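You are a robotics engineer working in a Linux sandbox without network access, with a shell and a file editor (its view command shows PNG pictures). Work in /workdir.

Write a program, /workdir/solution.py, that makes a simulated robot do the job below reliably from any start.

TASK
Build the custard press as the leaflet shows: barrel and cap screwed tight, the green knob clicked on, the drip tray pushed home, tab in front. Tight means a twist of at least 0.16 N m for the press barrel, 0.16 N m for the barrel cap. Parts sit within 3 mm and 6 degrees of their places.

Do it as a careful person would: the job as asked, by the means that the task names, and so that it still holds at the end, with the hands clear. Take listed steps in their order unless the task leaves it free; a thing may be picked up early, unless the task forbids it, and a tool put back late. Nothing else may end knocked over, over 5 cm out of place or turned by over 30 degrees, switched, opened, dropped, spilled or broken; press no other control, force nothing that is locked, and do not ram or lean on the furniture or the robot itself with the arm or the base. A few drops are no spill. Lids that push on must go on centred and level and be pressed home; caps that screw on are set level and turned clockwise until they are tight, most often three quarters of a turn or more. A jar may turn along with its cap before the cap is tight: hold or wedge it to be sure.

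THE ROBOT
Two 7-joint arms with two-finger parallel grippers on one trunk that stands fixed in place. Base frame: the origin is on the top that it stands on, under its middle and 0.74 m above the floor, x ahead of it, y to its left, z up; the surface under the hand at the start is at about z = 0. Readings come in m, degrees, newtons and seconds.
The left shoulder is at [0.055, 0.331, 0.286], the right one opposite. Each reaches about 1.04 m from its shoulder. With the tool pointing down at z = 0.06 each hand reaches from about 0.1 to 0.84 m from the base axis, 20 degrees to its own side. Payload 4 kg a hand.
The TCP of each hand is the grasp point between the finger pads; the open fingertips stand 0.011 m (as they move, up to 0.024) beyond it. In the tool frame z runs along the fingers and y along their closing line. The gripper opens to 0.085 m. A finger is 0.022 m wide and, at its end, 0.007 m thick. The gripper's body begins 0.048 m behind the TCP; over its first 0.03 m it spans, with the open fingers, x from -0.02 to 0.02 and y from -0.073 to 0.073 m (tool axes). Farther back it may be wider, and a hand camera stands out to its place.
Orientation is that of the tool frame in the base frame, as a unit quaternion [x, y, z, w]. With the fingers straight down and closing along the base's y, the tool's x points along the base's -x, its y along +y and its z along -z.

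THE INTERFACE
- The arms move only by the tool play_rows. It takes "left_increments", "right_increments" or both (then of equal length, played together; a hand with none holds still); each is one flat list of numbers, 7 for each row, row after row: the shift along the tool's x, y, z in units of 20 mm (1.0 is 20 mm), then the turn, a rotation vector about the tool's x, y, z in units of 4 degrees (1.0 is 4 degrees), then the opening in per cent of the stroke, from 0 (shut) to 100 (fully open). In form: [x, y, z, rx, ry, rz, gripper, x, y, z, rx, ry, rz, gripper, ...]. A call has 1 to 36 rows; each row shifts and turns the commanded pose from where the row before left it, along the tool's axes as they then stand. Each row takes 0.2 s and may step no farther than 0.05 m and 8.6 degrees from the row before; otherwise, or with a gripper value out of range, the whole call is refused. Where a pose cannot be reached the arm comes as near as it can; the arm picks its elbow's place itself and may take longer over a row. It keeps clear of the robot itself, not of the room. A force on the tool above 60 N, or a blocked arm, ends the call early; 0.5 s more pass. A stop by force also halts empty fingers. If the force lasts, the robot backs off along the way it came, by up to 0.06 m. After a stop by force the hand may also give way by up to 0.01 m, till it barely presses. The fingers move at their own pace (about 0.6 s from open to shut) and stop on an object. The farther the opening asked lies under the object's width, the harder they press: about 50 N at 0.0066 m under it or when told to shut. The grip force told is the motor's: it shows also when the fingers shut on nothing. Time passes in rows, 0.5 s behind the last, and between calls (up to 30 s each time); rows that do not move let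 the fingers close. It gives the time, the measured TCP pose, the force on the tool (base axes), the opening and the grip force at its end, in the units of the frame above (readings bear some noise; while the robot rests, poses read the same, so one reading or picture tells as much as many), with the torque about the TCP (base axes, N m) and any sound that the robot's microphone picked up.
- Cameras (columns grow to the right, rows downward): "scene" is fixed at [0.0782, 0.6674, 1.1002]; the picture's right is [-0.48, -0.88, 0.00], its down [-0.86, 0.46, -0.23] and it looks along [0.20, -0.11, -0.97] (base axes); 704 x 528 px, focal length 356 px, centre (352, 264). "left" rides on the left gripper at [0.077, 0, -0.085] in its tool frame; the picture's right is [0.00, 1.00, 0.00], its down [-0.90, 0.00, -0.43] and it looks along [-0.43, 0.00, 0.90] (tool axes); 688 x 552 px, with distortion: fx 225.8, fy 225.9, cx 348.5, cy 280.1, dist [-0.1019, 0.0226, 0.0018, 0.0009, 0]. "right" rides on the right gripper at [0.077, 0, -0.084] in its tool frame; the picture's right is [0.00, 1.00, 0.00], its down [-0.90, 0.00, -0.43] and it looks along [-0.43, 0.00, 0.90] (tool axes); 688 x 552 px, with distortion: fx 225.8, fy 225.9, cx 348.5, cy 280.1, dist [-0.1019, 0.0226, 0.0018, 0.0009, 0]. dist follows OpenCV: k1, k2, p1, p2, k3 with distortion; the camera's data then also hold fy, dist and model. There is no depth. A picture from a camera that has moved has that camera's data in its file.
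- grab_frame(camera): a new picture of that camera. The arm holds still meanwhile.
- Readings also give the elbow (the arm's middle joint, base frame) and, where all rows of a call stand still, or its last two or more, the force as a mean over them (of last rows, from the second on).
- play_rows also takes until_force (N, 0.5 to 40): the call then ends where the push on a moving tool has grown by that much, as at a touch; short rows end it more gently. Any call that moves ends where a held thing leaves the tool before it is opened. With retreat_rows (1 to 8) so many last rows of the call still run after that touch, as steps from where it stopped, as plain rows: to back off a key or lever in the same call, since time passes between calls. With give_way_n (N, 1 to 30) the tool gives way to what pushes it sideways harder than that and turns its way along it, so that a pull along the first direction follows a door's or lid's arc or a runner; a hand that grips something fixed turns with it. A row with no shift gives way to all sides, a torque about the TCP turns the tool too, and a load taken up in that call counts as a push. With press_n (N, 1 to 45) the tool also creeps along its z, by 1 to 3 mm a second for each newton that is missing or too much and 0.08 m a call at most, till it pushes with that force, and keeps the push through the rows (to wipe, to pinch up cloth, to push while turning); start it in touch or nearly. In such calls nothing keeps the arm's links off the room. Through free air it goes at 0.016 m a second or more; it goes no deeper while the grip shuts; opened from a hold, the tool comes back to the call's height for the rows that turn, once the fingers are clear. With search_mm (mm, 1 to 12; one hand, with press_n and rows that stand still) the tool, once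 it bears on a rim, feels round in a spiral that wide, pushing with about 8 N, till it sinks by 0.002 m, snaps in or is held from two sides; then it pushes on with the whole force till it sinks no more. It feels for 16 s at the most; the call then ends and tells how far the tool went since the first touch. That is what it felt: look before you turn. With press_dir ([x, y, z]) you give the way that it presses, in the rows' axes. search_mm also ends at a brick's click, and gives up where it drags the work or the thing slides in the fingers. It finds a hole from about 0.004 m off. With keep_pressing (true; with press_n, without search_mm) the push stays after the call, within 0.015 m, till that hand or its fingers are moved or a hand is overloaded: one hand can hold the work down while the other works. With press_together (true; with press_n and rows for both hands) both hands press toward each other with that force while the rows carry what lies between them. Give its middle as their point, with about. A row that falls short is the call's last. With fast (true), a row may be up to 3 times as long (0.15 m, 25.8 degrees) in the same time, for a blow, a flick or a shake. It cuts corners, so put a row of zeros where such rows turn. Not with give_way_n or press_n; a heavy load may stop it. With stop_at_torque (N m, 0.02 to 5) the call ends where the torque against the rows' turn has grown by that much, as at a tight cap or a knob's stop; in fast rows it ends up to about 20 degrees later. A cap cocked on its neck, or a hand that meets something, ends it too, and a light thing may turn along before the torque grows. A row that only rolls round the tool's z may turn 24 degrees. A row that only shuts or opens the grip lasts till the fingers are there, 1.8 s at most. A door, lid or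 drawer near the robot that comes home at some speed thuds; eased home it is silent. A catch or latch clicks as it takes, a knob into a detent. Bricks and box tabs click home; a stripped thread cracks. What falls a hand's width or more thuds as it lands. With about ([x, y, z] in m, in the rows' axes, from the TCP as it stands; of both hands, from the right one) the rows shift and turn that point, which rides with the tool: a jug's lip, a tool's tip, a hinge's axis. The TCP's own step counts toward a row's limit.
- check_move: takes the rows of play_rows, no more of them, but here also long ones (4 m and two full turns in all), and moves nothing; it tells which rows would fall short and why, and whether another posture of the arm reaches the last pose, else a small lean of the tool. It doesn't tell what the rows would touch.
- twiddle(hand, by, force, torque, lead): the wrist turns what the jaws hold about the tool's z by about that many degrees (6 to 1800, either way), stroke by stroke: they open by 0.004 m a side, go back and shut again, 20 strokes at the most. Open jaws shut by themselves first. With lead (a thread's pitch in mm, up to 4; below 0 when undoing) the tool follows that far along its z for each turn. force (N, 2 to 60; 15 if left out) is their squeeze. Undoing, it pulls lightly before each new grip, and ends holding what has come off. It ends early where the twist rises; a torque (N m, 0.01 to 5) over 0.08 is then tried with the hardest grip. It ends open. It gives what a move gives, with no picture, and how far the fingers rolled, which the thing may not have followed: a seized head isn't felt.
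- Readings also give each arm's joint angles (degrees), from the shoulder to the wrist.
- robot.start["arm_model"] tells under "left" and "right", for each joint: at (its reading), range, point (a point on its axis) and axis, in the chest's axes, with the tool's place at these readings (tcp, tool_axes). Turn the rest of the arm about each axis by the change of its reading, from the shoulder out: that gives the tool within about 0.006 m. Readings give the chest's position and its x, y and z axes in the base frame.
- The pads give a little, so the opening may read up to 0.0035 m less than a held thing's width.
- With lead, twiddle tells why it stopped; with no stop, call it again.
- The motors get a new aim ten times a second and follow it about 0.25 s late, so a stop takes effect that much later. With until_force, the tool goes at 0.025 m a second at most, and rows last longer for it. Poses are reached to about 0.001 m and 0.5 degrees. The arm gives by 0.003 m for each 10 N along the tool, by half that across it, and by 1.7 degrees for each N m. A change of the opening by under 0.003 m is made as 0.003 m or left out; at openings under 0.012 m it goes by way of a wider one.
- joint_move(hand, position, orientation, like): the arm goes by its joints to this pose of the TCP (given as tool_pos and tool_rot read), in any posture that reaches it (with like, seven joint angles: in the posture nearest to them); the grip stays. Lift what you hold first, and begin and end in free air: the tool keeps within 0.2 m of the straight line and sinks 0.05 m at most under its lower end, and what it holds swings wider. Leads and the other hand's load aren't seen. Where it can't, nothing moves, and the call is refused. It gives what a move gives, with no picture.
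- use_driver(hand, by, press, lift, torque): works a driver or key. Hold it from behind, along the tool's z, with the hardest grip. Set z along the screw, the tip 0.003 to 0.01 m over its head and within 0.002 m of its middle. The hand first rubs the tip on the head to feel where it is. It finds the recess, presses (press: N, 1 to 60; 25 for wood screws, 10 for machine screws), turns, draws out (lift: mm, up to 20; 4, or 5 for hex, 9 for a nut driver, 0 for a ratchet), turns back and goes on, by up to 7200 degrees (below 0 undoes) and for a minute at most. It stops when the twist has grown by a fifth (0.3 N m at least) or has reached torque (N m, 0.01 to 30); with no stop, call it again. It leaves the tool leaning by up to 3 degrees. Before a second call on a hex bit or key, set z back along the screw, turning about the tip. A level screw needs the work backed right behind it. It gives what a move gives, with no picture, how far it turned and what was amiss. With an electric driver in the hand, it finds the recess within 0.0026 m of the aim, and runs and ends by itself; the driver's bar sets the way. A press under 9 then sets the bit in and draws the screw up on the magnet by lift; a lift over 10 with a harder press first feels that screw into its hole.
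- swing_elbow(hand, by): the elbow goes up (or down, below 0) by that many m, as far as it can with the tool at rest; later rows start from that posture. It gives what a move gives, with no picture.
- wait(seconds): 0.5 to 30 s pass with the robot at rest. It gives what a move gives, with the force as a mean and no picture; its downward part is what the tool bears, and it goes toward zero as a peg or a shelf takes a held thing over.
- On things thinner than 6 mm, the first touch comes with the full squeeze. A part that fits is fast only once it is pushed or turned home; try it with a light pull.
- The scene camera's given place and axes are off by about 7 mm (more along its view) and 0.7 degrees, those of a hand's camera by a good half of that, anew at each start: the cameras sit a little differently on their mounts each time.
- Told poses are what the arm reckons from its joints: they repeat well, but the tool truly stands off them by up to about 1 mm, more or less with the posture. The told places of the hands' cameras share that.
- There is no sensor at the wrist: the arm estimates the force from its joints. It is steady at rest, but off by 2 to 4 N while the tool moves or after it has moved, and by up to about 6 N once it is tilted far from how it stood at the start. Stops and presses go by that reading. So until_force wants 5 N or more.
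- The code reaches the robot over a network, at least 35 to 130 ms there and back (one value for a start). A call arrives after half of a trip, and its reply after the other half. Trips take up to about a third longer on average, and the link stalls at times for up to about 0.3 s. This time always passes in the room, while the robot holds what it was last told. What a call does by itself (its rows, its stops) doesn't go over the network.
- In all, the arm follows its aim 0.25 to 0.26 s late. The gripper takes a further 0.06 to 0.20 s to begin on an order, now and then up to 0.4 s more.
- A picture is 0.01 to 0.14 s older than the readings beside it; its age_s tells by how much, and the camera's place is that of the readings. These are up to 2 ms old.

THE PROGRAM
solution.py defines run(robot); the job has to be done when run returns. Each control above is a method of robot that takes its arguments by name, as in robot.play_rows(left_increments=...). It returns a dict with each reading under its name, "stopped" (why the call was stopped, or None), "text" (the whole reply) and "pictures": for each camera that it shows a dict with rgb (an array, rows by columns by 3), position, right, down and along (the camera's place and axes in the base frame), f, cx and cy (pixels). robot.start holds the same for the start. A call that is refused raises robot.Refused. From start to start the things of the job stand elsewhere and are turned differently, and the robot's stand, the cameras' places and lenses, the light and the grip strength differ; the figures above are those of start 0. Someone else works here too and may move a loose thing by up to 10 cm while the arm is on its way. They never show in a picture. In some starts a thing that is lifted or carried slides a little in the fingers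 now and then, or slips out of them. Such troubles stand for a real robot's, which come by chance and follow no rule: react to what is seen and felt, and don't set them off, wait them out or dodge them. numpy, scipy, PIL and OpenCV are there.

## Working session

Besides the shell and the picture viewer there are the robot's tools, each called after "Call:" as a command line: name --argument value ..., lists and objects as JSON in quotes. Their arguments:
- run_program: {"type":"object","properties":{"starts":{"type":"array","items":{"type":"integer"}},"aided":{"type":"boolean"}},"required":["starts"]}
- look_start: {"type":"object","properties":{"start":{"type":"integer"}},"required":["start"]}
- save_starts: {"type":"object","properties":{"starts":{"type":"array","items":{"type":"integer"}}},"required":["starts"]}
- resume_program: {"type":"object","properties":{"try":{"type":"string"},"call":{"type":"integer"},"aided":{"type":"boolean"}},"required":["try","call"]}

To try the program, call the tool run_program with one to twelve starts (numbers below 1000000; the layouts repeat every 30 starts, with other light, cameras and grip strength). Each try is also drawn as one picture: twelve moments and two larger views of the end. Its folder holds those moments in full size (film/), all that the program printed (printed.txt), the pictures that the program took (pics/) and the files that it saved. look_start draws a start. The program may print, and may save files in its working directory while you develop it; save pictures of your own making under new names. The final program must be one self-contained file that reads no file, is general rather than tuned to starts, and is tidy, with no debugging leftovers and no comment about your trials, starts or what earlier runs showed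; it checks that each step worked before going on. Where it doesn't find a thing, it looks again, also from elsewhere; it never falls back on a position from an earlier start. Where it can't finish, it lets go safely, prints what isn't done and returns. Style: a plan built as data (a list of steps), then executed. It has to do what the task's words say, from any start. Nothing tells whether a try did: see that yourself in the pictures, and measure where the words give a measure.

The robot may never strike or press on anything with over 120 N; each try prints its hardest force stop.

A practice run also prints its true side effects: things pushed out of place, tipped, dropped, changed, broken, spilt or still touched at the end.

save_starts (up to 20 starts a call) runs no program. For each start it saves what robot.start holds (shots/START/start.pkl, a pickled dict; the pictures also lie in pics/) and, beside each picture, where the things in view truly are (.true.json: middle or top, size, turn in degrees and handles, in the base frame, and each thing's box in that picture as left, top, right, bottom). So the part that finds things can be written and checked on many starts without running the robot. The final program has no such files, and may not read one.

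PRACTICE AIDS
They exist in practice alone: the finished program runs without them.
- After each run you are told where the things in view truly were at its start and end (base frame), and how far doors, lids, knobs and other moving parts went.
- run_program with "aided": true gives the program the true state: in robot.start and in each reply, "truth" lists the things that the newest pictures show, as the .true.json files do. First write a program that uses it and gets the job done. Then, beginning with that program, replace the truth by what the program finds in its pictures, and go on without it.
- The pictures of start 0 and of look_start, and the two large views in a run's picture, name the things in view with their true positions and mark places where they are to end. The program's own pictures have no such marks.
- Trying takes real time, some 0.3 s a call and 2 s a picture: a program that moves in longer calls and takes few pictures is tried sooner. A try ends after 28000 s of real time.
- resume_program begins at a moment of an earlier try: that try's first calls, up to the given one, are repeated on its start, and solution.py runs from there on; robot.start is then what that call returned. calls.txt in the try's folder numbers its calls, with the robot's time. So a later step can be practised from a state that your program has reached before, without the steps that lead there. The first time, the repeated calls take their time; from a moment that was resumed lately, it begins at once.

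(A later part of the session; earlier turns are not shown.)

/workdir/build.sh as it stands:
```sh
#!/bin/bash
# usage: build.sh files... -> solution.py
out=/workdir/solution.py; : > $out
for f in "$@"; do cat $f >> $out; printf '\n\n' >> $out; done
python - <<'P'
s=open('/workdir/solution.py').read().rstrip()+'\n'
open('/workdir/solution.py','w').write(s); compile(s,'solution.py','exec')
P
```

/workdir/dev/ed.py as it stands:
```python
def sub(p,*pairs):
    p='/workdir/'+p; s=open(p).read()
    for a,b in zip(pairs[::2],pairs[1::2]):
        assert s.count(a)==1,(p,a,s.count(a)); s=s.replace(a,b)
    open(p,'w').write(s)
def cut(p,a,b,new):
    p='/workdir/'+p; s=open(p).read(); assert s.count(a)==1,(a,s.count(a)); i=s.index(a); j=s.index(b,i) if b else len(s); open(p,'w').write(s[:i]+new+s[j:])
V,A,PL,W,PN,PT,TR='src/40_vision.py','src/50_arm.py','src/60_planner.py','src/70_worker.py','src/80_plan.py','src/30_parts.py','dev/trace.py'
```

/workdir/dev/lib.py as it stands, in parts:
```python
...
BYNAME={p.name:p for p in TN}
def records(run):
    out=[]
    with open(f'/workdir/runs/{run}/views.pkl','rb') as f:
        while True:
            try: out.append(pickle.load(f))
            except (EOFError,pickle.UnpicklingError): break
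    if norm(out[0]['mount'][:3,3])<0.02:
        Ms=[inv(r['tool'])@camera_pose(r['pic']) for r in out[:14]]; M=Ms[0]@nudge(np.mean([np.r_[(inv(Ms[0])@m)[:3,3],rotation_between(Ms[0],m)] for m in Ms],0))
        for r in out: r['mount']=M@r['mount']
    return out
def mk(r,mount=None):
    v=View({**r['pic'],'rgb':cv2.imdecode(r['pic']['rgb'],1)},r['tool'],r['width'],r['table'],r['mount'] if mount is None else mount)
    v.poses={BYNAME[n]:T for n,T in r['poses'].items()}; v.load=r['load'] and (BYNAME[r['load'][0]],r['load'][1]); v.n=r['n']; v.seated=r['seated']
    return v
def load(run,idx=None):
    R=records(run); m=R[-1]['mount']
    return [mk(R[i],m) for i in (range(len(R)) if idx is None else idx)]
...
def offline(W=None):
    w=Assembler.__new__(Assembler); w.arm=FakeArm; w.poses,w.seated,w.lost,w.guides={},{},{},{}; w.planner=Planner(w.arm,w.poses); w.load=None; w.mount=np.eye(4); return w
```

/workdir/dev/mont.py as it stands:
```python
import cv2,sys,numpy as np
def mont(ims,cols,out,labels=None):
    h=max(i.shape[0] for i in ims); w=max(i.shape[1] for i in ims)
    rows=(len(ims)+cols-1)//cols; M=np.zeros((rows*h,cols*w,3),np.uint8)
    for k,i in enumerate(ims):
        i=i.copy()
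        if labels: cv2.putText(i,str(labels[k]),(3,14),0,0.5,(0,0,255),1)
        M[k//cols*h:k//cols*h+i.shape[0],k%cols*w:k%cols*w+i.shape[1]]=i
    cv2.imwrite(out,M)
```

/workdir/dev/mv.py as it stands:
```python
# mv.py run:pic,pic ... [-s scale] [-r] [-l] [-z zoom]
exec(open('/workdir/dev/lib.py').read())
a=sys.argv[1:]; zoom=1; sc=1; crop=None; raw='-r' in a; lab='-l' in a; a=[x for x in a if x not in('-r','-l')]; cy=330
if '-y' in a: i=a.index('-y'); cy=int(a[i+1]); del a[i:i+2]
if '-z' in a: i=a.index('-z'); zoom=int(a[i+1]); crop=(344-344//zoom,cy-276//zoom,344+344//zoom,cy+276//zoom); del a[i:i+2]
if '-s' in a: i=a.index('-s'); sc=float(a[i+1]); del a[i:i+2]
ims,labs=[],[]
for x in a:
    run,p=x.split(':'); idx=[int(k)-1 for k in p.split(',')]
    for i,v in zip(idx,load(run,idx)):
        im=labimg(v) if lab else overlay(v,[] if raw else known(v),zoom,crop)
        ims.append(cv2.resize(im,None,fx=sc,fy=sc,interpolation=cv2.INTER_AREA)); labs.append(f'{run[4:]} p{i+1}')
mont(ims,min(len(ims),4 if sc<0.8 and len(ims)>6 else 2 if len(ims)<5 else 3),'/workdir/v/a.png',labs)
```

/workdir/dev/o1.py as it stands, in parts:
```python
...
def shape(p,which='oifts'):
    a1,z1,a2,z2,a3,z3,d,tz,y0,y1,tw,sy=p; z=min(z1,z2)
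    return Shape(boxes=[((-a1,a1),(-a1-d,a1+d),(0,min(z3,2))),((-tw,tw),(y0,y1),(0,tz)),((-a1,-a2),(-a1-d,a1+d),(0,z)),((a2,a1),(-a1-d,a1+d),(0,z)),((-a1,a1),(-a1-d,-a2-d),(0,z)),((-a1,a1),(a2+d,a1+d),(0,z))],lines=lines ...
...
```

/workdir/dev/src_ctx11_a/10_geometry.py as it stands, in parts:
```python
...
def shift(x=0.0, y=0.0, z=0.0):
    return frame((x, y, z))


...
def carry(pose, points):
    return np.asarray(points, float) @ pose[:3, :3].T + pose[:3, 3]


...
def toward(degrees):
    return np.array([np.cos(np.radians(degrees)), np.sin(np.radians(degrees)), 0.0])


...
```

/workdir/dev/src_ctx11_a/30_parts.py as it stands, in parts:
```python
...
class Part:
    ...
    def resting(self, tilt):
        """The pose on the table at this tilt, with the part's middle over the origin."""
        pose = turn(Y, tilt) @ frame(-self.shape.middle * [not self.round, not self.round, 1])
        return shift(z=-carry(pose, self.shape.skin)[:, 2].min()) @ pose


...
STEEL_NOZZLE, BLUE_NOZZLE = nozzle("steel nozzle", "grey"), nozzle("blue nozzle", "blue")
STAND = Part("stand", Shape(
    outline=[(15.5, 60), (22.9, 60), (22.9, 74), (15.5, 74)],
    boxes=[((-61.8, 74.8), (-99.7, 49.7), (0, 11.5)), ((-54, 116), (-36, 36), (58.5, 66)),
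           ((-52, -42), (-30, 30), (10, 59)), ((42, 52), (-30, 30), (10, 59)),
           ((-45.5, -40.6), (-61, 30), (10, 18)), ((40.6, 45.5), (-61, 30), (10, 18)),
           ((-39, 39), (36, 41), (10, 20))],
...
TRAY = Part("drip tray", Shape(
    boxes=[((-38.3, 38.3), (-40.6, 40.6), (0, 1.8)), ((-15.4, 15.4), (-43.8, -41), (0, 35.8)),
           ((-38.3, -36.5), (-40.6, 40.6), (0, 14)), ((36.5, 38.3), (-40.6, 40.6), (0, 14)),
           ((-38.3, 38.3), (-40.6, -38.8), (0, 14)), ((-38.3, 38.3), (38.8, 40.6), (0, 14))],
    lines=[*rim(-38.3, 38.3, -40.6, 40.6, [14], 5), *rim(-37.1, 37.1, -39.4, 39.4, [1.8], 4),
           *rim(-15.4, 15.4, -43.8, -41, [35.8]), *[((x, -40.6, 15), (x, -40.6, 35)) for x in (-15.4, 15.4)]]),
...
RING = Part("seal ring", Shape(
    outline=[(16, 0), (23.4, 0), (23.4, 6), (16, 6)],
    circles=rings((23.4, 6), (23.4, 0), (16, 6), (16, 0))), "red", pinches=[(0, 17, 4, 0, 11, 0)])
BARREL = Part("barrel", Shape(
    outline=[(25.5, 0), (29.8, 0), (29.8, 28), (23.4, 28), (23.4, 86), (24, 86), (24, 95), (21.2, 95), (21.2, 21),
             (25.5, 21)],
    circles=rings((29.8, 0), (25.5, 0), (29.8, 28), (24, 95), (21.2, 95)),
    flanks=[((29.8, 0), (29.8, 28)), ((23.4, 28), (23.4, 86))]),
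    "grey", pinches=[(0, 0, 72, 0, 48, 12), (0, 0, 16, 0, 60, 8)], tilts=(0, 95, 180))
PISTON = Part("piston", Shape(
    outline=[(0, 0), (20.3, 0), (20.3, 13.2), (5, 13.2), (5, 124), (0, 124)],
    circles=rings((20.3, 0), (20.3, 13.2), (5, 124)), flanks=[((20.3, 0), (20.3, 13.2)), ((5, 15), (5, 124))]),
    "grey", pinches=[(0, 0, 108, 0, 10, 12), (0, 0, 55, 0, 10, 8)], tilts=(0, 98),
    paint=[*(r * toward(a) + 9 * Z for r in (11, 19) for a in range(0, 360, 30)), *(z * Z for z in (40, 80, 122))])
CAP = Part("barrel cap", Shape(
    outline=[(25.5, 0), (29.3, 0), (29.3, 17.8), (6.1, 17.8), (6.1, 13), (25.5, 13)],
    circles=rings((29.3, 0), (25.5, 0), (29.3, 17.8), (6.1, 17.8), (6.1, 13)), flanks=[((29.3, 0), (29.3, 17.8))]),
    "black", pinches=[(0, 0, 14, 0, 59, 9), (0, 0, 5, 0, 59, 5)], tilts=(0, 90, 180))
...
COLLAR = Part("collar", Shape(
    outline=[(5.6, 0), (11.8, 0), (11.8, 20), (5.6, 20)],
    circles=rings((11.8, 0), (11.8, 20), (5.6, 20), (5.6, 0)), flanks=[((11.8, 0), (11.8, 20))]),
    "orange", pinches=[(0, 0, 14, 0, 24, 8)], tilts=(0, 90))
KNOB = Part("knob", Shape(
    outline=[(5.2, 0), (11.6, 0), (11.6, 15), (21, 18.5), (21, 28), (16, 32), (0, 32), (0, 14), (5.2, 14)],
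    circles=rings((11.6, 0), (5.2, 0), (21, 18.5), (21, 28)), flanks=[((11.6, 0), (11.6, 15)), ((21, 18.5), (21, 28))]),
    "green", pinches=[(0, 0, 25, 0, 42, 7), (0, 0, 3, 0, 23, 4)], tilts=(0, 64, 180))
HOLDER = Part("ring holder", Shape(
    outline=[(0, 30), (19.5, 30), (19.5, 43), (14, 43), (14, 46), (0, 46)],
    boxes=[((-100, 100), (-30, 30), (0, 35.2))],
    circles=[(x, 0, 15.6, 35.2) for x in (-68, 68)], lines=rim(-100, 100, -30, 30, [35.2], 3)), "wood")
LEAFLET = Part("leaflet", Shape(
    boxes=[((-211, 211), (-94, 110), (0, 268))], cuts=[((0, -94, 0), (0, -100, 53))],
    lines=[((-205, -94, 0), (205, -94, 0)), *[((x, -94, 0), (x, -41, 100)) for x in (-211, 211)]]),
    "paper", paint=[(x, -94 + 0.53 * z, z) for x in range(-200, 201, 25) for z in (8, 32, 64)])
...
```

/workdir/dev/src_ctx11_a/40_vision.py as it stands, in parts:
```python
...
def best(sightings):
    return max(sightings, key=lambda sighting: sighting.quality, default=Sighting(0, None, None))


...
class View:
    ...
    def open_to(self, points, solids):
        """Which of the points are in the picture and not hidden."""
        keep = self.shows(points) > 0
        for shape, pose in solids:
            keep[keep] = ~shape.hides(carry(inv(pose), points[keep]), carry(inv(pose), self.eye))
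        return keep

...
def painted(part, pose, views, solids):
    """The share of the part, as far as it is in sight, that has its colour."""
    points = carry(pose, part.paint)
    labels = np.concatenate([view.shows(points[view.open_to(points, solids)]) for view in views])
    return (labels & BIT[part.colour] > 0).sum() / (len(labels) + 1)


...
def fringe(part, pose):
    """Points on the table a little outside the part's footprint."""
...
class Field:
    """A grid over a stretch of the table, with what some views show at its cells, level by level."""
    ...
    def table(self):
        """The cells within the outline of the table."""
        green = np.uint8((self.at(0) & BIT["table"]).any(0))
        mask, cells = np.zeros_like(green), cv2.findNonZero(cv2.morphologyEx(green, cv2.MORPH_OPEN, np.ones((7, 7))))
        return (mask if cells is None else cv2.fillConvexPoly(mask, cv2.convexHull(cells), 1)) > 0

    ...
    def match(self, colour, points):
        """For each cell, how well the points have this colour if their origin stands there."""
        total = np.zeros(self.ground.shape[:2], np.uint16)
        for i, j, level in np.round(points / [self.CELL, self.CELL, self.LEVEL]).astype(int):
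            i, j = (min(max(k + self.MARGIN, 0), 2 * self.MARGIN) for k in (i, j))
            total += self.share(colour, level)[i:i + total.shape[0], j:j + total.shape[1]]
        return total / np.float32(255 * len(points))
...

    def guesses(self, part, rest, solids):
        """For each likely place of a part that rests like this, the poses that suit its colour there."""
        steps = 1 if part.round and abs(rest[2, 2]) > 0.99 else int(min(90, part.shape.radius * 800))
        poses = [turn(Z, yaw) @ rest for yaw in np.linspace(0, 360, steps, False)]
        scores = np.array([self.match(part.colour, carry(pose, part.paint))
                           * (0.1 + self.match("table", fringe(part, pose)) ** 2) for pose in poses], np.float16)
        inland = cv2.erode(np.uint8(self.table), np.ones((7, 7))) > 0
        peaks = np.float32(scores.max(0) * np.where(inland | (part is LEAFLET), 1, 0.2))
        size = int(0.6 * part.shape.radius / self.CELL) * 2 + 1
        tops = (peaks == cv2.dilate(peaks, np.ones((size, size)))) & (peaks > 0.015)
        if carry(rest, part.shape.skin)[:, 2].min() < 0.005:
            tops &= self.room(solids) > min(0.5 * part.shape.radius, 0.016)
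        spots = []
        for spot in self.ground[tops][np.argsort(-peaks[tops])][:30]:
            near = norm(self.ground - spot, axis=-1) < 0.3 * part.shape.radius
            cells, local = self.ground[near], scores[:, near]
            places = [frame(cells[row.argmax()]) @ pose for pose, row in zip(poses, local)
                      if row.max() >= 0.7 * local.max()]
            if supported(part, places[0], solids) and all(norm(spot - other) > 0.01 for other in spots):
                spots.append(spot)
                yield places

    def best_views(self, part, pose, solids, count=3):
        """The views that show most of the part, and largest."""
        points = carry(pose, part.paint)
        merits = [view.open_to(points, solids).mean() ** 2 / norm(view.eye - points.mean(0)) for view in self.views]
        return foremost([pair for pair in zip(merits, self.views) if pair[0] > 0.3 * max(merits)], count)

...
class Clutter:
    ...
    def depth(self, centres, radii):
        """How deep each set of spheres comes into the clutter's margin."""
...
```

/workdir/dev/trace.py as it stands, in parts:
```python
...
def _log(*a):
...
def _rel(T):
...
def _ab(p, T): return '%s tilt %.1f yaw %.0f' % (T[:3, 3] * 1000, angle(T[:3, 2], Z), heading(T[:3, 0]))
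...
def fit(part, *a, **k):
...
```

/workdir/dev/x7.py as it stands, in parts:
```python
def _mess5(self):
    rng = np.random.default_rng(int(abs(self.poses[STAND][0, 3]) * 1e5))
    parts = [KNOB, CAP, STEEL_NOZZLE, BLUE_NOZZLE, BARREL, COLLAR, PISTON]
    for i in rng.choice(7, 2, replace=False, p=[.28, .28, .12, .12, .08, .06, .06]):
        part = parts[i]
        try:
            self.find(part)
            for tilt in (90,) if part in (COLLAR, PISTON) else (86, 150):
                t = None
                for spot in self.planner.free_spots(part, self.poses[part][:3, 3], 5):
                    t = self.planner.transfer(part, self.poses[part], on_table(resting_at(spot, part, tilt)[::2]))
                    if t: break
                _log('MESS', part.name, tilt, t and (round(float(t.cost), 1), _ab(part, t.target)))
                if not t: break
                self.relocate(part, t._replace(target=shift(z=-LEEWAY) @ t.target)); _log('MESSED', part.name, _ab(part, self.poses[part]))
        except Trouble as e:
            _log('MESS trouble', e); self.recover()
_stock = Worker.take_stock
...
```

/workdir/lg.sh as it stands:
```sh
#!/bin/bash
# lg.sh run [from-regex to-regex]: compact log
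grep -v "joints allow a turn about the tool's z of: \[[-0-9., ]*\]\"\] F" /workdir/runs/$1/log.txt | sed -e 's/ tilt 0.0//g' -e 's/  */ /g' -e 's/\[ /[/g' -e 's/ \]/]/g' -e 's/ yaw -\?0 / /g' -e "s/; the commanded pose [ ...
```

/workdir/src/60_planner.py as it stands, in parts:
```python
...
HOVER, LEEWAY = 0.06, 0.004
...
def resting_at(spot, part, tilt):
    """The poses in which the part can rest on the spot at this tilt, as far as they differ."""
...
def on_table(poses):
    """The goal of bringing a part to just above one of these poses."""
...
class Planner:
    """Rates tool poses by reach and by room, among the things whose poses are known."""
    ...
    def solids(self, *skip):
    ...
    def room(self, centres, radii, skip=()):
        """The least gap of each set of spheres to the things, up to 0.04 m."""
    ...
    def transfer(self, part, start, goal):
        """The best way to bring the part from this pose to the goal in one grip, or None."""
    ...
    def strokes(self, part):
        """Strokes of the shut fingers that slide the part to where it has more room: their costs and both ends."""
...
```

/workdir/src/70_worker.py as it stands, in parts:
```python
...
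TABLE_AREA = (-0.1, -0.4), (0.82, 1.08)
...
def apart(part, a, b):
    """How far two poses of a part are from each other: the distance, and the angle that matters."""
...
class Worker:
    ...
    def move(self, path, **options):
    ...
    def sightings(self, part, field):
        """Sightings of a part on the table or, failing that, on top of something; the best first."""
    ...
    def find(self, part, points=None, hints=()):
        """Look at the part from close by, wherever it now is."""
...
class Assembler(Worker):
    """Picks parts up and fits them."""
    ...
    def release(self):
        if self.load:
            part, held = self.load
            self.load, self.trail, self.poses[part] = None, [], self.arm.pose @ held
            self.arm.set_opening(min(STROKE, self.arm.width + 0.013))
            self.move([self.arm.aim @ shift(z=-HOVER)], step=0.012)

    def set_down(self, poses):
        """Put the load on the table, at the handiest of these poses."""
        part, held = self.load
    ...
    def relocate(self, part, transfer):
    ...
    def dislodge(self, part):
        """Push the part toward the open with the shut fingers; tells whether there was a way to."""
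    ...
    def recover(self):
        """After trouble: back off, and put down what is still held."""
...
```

```bash
cd /workdir && ./lg.sh 041_start120 | head -90
```

```text
[0 p0 1303s] survey 
[46 p10 1362s] calibrate -> q 0.72 mount [76.8 0.2 -91.5] [-3.1 2.4 2.5] stand [426.1 553.2 0.] yaw -105
[46 p10 1362s] sightings leaflet -> 0.67 [612.3 548.9 0.] yaw -91 | 0.32 [631.1 -122.4 0.] yaw -90
[46 p10 1362s] sightings ring holder -> 0.82 [235.7 812.5 0.] yaw 90 | 0.14 [242.7 -8.4 0.] yaw 180
[64 p14 1409s] calibrate -> q 0.71 mount [77.6 -0.9 -91.5] [-3.6 1.2 2.3] stand [426.2 554. 0.] yaw -105
[64 p14 1409s] assemble knob
[64 p14 1409s] find knob
[73 p16 1419s] sightings knob -> 0.52 [502.5 565.3 0.]
[73 p16 1419s] locate knob -> True [502.5 565.3 0.] yaw -0
[73 p16 1419s] dislodge knob
[73 p16 1419s] shove knob -> cost 6.1 from [502.5 523.3 40.6] by [0. 24. 0.] lean 12
[80 p16 1470s] find knob
[88 p18 1482s] sightings knob -> 0.34 [503.1 584.6 45.] tilt 180.0 yaw 180 | 0.22 [492.4 593.3 23.8] tilt 64.0 yaw -43
[88 p18 1482s] locate knob -> True [503.1 584.6 45.] tilt 180.0 yaw 180
[88 p18 1482s] pick knob
[92 p19 1524s] confirm knob -> False q 0.26 moved [0. 0.]
[92 p19 1524s] !! grasp the knob is no longer where it was
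[92 p19 1524s] !! pick the knob is no longer where it was
[92 p19 1524s] !! assemble the knob is no longer where it was
[92 p19 1524s] recover 
[94 p19 1528s] assemble knob
[94 p19 1528s] find knob
[102 p21 1540s] sightings knob -> 0.34 [503.1 583.5 45.] tilt 180.0 yaw 180 | 0.31 [491.6 566.7 10.8] tilt 64.0 yaw 55
[102 p21 1540s] locate knob -> True [503.1 583.5 45.] tilt 180.0 yaw 180
[102 p21 1540s] pick knob
[106 p22 1579s] confirm knob -> False q 0.27 moved [0. 0.]
[106 p22 1579s] !! grasp the knob is no longer where it was
[106 p22 1579s] !! pick the knob is no longer where it was
[106 p22 1579s] !! assemble the knob is no longer where it was
[106 p22 1579s] recover 
[108 p22 1582s] assemble knob
[108 p22 1582s] find knob
[116 p24 1594s] sightings knob -> 0.63 [503.1 583.9 0.] | 0.30 [489.6 561.2 10.8] tilt 64.0 yaw 58
[116 p24 1594s] locate knob -> True [503.1 583.9 0.] yaw 0
[116 p24 1594s] dislodge knob
[116 p24 1594s] shove knob -> cost 9.8 from [503.1 547.3 40.7] by [0. 84. 0.] lean 24
[122 p24 1642s] find knob
[130 p26 1659s] sightings knob -> 0.68 [503.4 660.8 0.] | 0.25 [504.2 682.2 10.8] tilt 64.0 yaw -92
[130 p26 1659s] locate knob -> True [503.4 660.8 0.] yaw 0
[130 p26 1659s] pick knob
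[142 p29 1685s] grasp knob -> cost 1.1 lean 0/0 w 41.8 held [-0.4 -0.5 39.7]
[144 p30 1687s] inspect -> q 0.60 0.53 took [-0.1 -0. -0.] p-0.0 at [-123.6 46.4 30.9] tilt 0.1 
[144 p30 1687s] insert knob
[148 p31 1696s] inspect -> q 0.53 0.52 took [-0. -0. -0.] p-0.0 at [0.3 0.4 241.9] tilt 0.1 
[150 p32 1699s] inspect -> q 0.56 0.52 took [-0. -0. -0.] p-0.0 at [-0.5 -0.6 217.2] tilt 0.1 
[154 p32 1705s] . play_rows {'until_force': 6} ["stopped in row 11: FORCE's line, as far along as the tool got"] F [1.3 1.1 2.4]
[154 p32 1705s] insert knob -> [-0. -0.1 199.1] tilt 0.1
[155 p32 1708s] press -> [-0.9 0.4 199.1] tilt 0.4
[156 p32 1711s] . play_rows {'press_n': 34} ['heard: snap'] F [-7.2 -2.1 34.8]
[156 p32 1711s] press -> [-1.3 0.5 197.7] tilt 0.6
[167 p34 1726s] check knob q 0.72 [-0.8 -0. 196.4] q 0.72 [-0.5 -0.2 196.5] tilt 0.8 MB 230
```

```bash
cd /workdir && cat > dev/t20.py <<'E'
exec(open('/workdir/dev/lib.py').read())
for idx in ([16,17],[19,20],[22,23]):
    V=load('041_start120',idx); w=offline(); w.poses.update(V[0].poses); T=shift(0.5031,0.584,0); sol=w.solids(KNOB)
    print('direct fit',fit(KNOB,T,V,sol).quality,'painted',painted(KNOB,T,V,sol),[v.open_to(carry(T,KNOB.paint),sol).mean() for v in V])
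    F=Field(V,T[:2,3]-0.18,T[:2,3]+0.18); R=KNOB.resting(0)
    print([ (p[0][:2,3]*1000).round() for p in F.guesses(KNOB,R,sol)])
    i,j=np.round((T[:2,3]-F.ground[0,0,:2])/F.CELL).astype(int)
    print('room',F.room(sol)[i-2:i+3,j]*1000,'match',F.match('green',carry(R,KNOB.paint))[i-2:i+3,j]*100,'fringe',F.match('table',fringe(KNOB,R))[i-2:i+3,j]*100,'table',F.table[i,j])
E
python dev/t20.py; python dev/mv.py 041_start120:17,18,20,21
```

```text
direct fit 0.6837334314786125 painted 0.9316770186335404 [np.float64(1.0), np.float64(1.0)]
[]
room [ 8.  12.  12.8  8.8  5.6] match [62.3 66.6 69.7 64.1 58.1] fringe [38.9 36.1 36.1 30.6 27.8] table True
direct fit 0.6466886966491147 painted 0.968944099378882 [np.float64(1.0), np.float64(1.0)]
[array([503., 584.])]
room [ 8.  12.  12.8  8.8  5.6] match [62.3 69.7 75.1 68.7 64.3] fringe [38.9 36.1 38.9 36.1 27.8] table True
direct fit 0.6312233038144437 painted 0.9813664596273292 [np.float64(1.0), np.float64(1.0)]
[array([503., 584.])]
room [ 8.  12.  12.8  8.8  5.6] match [62.3 69.2 79.  70.2 64.8] fringe [36.1 33.3 36.1 36.1 27.8] table True
```

View /workdir/v/a.png

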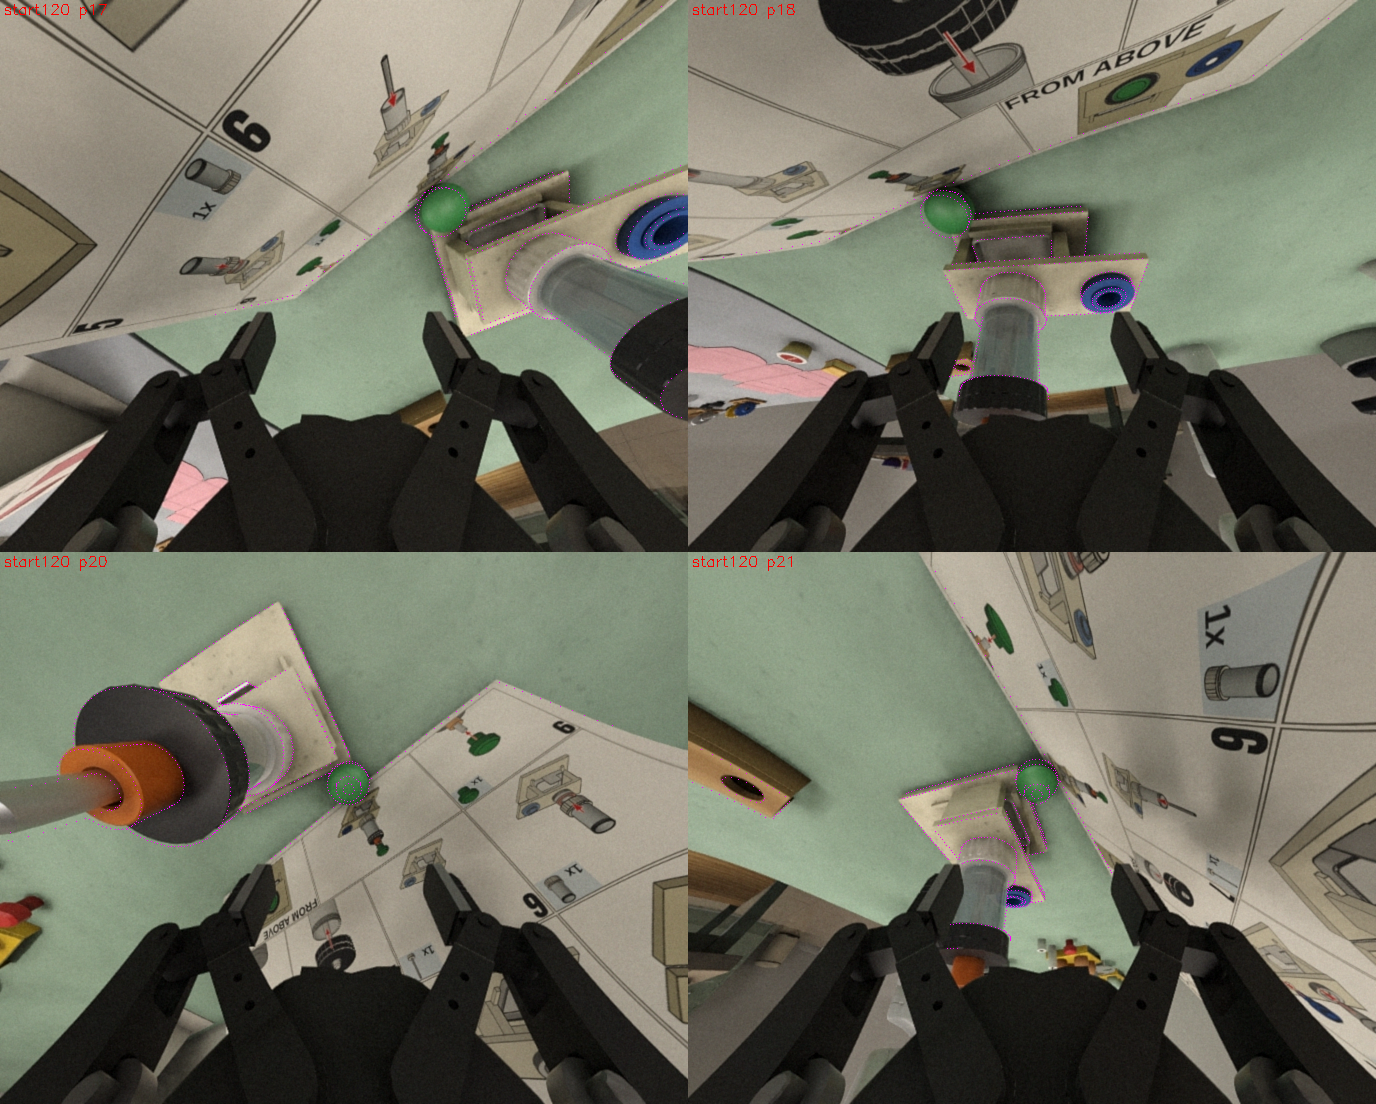

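```bash
cd /workdir && cat dev/t3.py; wc -w dev/all.txt; cat > dev/t21.py <<'E'
exec(open('/workdir/dev/lib.py').read())
src=open('/workdir/src/40_vision.py').read()
import textwrap
def variant(k):
    i=src.index('    def guesses('); j=src.index('    def best_views('); ns={}
    exec(re.sub(r'min\(0\.\d+ \* part.shape.radius, 0.016\)','min(%s * part.shape.radius, 0.016)'%k,textwrap.dedent(src[i:j])),globals(),ns); return ns['guesses']
for run in sys.argv[1:]:
    R=[]
    with open(f'/workdir/runs/{run}/views.pkl','rb') as f:
        for _ in range(18): R.append(pickle.load(f))
    P={BYNAME[n]:T for n,T in R[-1]['poses'].items()}; V=[mk(r,R[-1]['mount']) for r in R[:10]]; F=Field(V,*TABLE_AREA); out=[]
    w=offline(); w.poses.update({p:P[p] for p in (STAND,LEAFLET,HOLDER) if p in P})
    for part in (RING,BLUE_NOZZLE,KNOB,CAP,COLLAR,TRAY,BARREL,PISTON,STEEL_NOZZLE):
        res=[]
        if part not in P: continue
        for k in (0.5,0.25):
            Field.guesses=variant(k); b=best(w.sightings(part,F)); res.append((round(float(b.quality),2),b.pose is not None and round(1000*apart(part,b.pose,P[part])[0])))
        if res[0]!=res[1]: out.append(f'{part.name} {res}')
        w.poses[part]=P[part]
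    print(run,out or 'same',flush=True)
E
time (ls -d runs/038* runs/036* | sed 's/runs.//' | head -16 | timeout 560 xargs -n 8 -P 2 python dev/t21.py)
```

```text
exec(open('/workdir/dev/lib.py').read())
# bench: survey search for given parts with all others at their true poses
names=sys.argv[1].split(','); parts=[p for p in TN if any(n in p.name for n in names)]
for run in sys.argv[2:]:
    V,Wd=survey_of(run); w=offline(); t=time.time()
    st=fit(STAND,Wd[STAND],V,reaches=(6,4,3,2,1.5),mount_play=MOUNT_PLAY); F=w.calibrate(st,V)
    for p in Wd:
        if p is not STAND: w.poses[p]=Wd[p] if Wd[p][2,2]>0.9 else None
    order=[LEAFLET,HOLDER,RING,BLUE_NOZZLE,KNOB,CAP,COLLAR,TRAY,BARREL,PISTON,STEEL_NOZZLE]
    for p in order:
        if w.poses.get(p) is None: w.poses.pop(p,None)
    for p in order:
        if p in parts or p not in w.poses and p is not LEAFLET:
            keep=w.poses.pop(p,None); S=w.sightings(p,F)
            c=carry(Wd[p],p.shape.middle) if p in Wd else np.zeros(3); ok=[norm(carry(s.pose,p.shape.middle)-c)<0.02 for s in S]
            if p in parts: print(run,p.name,'tilt %.0f'%(angle(Wd[p][:3,2],Z) if p in Wd else -1),' '.join(('*' if o else '')+'%.2f/%.0f'%(s.quality,angle(s.pose[:3,2],Z)) for o,s in list(zip(ok,S))[:6]),'%.0fs'%(time.time()-t),flush=True)
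            w.poses[p]=keep if keep is not None else S[0].pose
18 dev/all.txt
036_start46 same
036_start56 same
036_start58 same
036_start47 same
038_start100 same
036_start49 same
038_start101 same
036_start50 same
038_start102 same
036_start52 same
038_start103 same
036_start53 same
038_start105 same
036_start54 same
038_start107 same
036_start55 same
real	5m0.988s
user	9m37.235s
sys	0m1.108s
```

```bash
cd /workdir && python - <<'E'
exec(open('/workdir/dev/ed.py').read())
sub(V,'min(0.5 * part.shape.radius, 0.016)','min(0.25 * part.shape.radius, 0.016)')
sub(W,'''        self.move([self.arm.aim @ shift(z=-HOVER)], step=0.012)
        self.find(part)
        return True
''','''        self.move([self.arm.aim @ shift(z=-HOVER)], step=0.012)
        self.find(part, hints=[self.poses[part]])
        return True
''')
E
cat > dev/x9.py <<'E'
_asm, _M = Assembler.assemble, {}
def _hem(self, part, rng):
    self.find(part); S = self.poses[STAND]
    target = carry(S, [(0.09, rng.uniform(-0.03, 0.03), 0), (rng.uniform(-0.04, 0.06), 0.055, 0), (-0.065, rng.uniform(-0.05, 0.03), 0)][rng.choice(3, p=[.35, .45, .2])])
    tilt = 0 if part in (TRAY, CAP) or rng.random() < 0.45 else 86
    spots = [target + r * toward(a) for r in (0.06, 0.08, 0.1, 0.13) for a in rng.permutation(np.arange(0, 360, 30))]
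    t, n = None, 0
    for spot in spots:
        c = spot[None, None] + 0.015 * Z
        if self.planner.room(c, part.shape.radius + 0.012, (part,))[0] < 0 or self.planner.clutter.depth(c, part.shape.radius + 0.02)[0] > 0: continue
        if (n := n + 1) > 8: break
        t = self.planner.transfer(part, self.poses[part], on_table(resting_at(spot, part, tilt)[::3]))
        if t and t.cost < 11: break
        t = None
    _log('MESS', part.name, tilt, 'target', carry(inv(S), target) * 1000, t and _ab(part, t.target))
    if not t: return
    self.relocate(part, t._replace(target=shift(z=-LEEWAY) @ t.target))
    _sl, _sh = Planner.slides, Planner.shove
    def slides(p, part, way):
        c = carry(p.poses[part], part.shape.middle) * [1, 1, 0]
        return [(m, 400 * (norm(c - target) - norm(c + m - target)) - 3) for m, _ in _sl(p, part, way)]
    Planner.slides, Planner.shove = slides, lambda p, part: min(p.strokes(part), key=lambda s: s.cost, default=None)
    try: self.dislodge(part)
    finally: Planner.slides, Planner.shove = _sl, _sh; self.planner.failed.clear()
    _log('MESSED', part.name, _rel(self.poses[part]))
def _mess(self, step):
    if 'truth' in self.link.readings:
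        if not _M:
            rng = _M['rng'] = np.random.default_rng(int(abs(self.poses[STAND][0, 3]) * 1e5))
            special = min(norm(carry(self.poses[STAND], [0.027, -0.025, 0])[:2] - p) for p in np.array([(0.279, 0.578), (0.275, 0.288), (0.277, 0.597), (0.448, 0.136)])) < 0.006
            _M['parts'] = [[CAP, COLLAR, KNOB][rng.choice(3, p=[.25, .3, .45])]] + ([] if special else [[STEEL_NOZZLE, BLUE_NOZZLE, BARREL, PISTON, TRAY][rng.choice(5, p=[.3, .25, .15, .15, .15])]])
        if step.part in _M['parts']:
            _M['parts'].remove(step.part)
            try: _hem(self, step.part, _M['rng'])
            except Trouble as e: _log('MESS trouble', e); self.recover()
    return _asm(self, step)
Assembler.assemble = _mess
E
./build.sh src/[1-8]0*.py dev/trace.py dev/x9.py; cp -r src dev/src_ctx11_b
```

```text
(no output)
```

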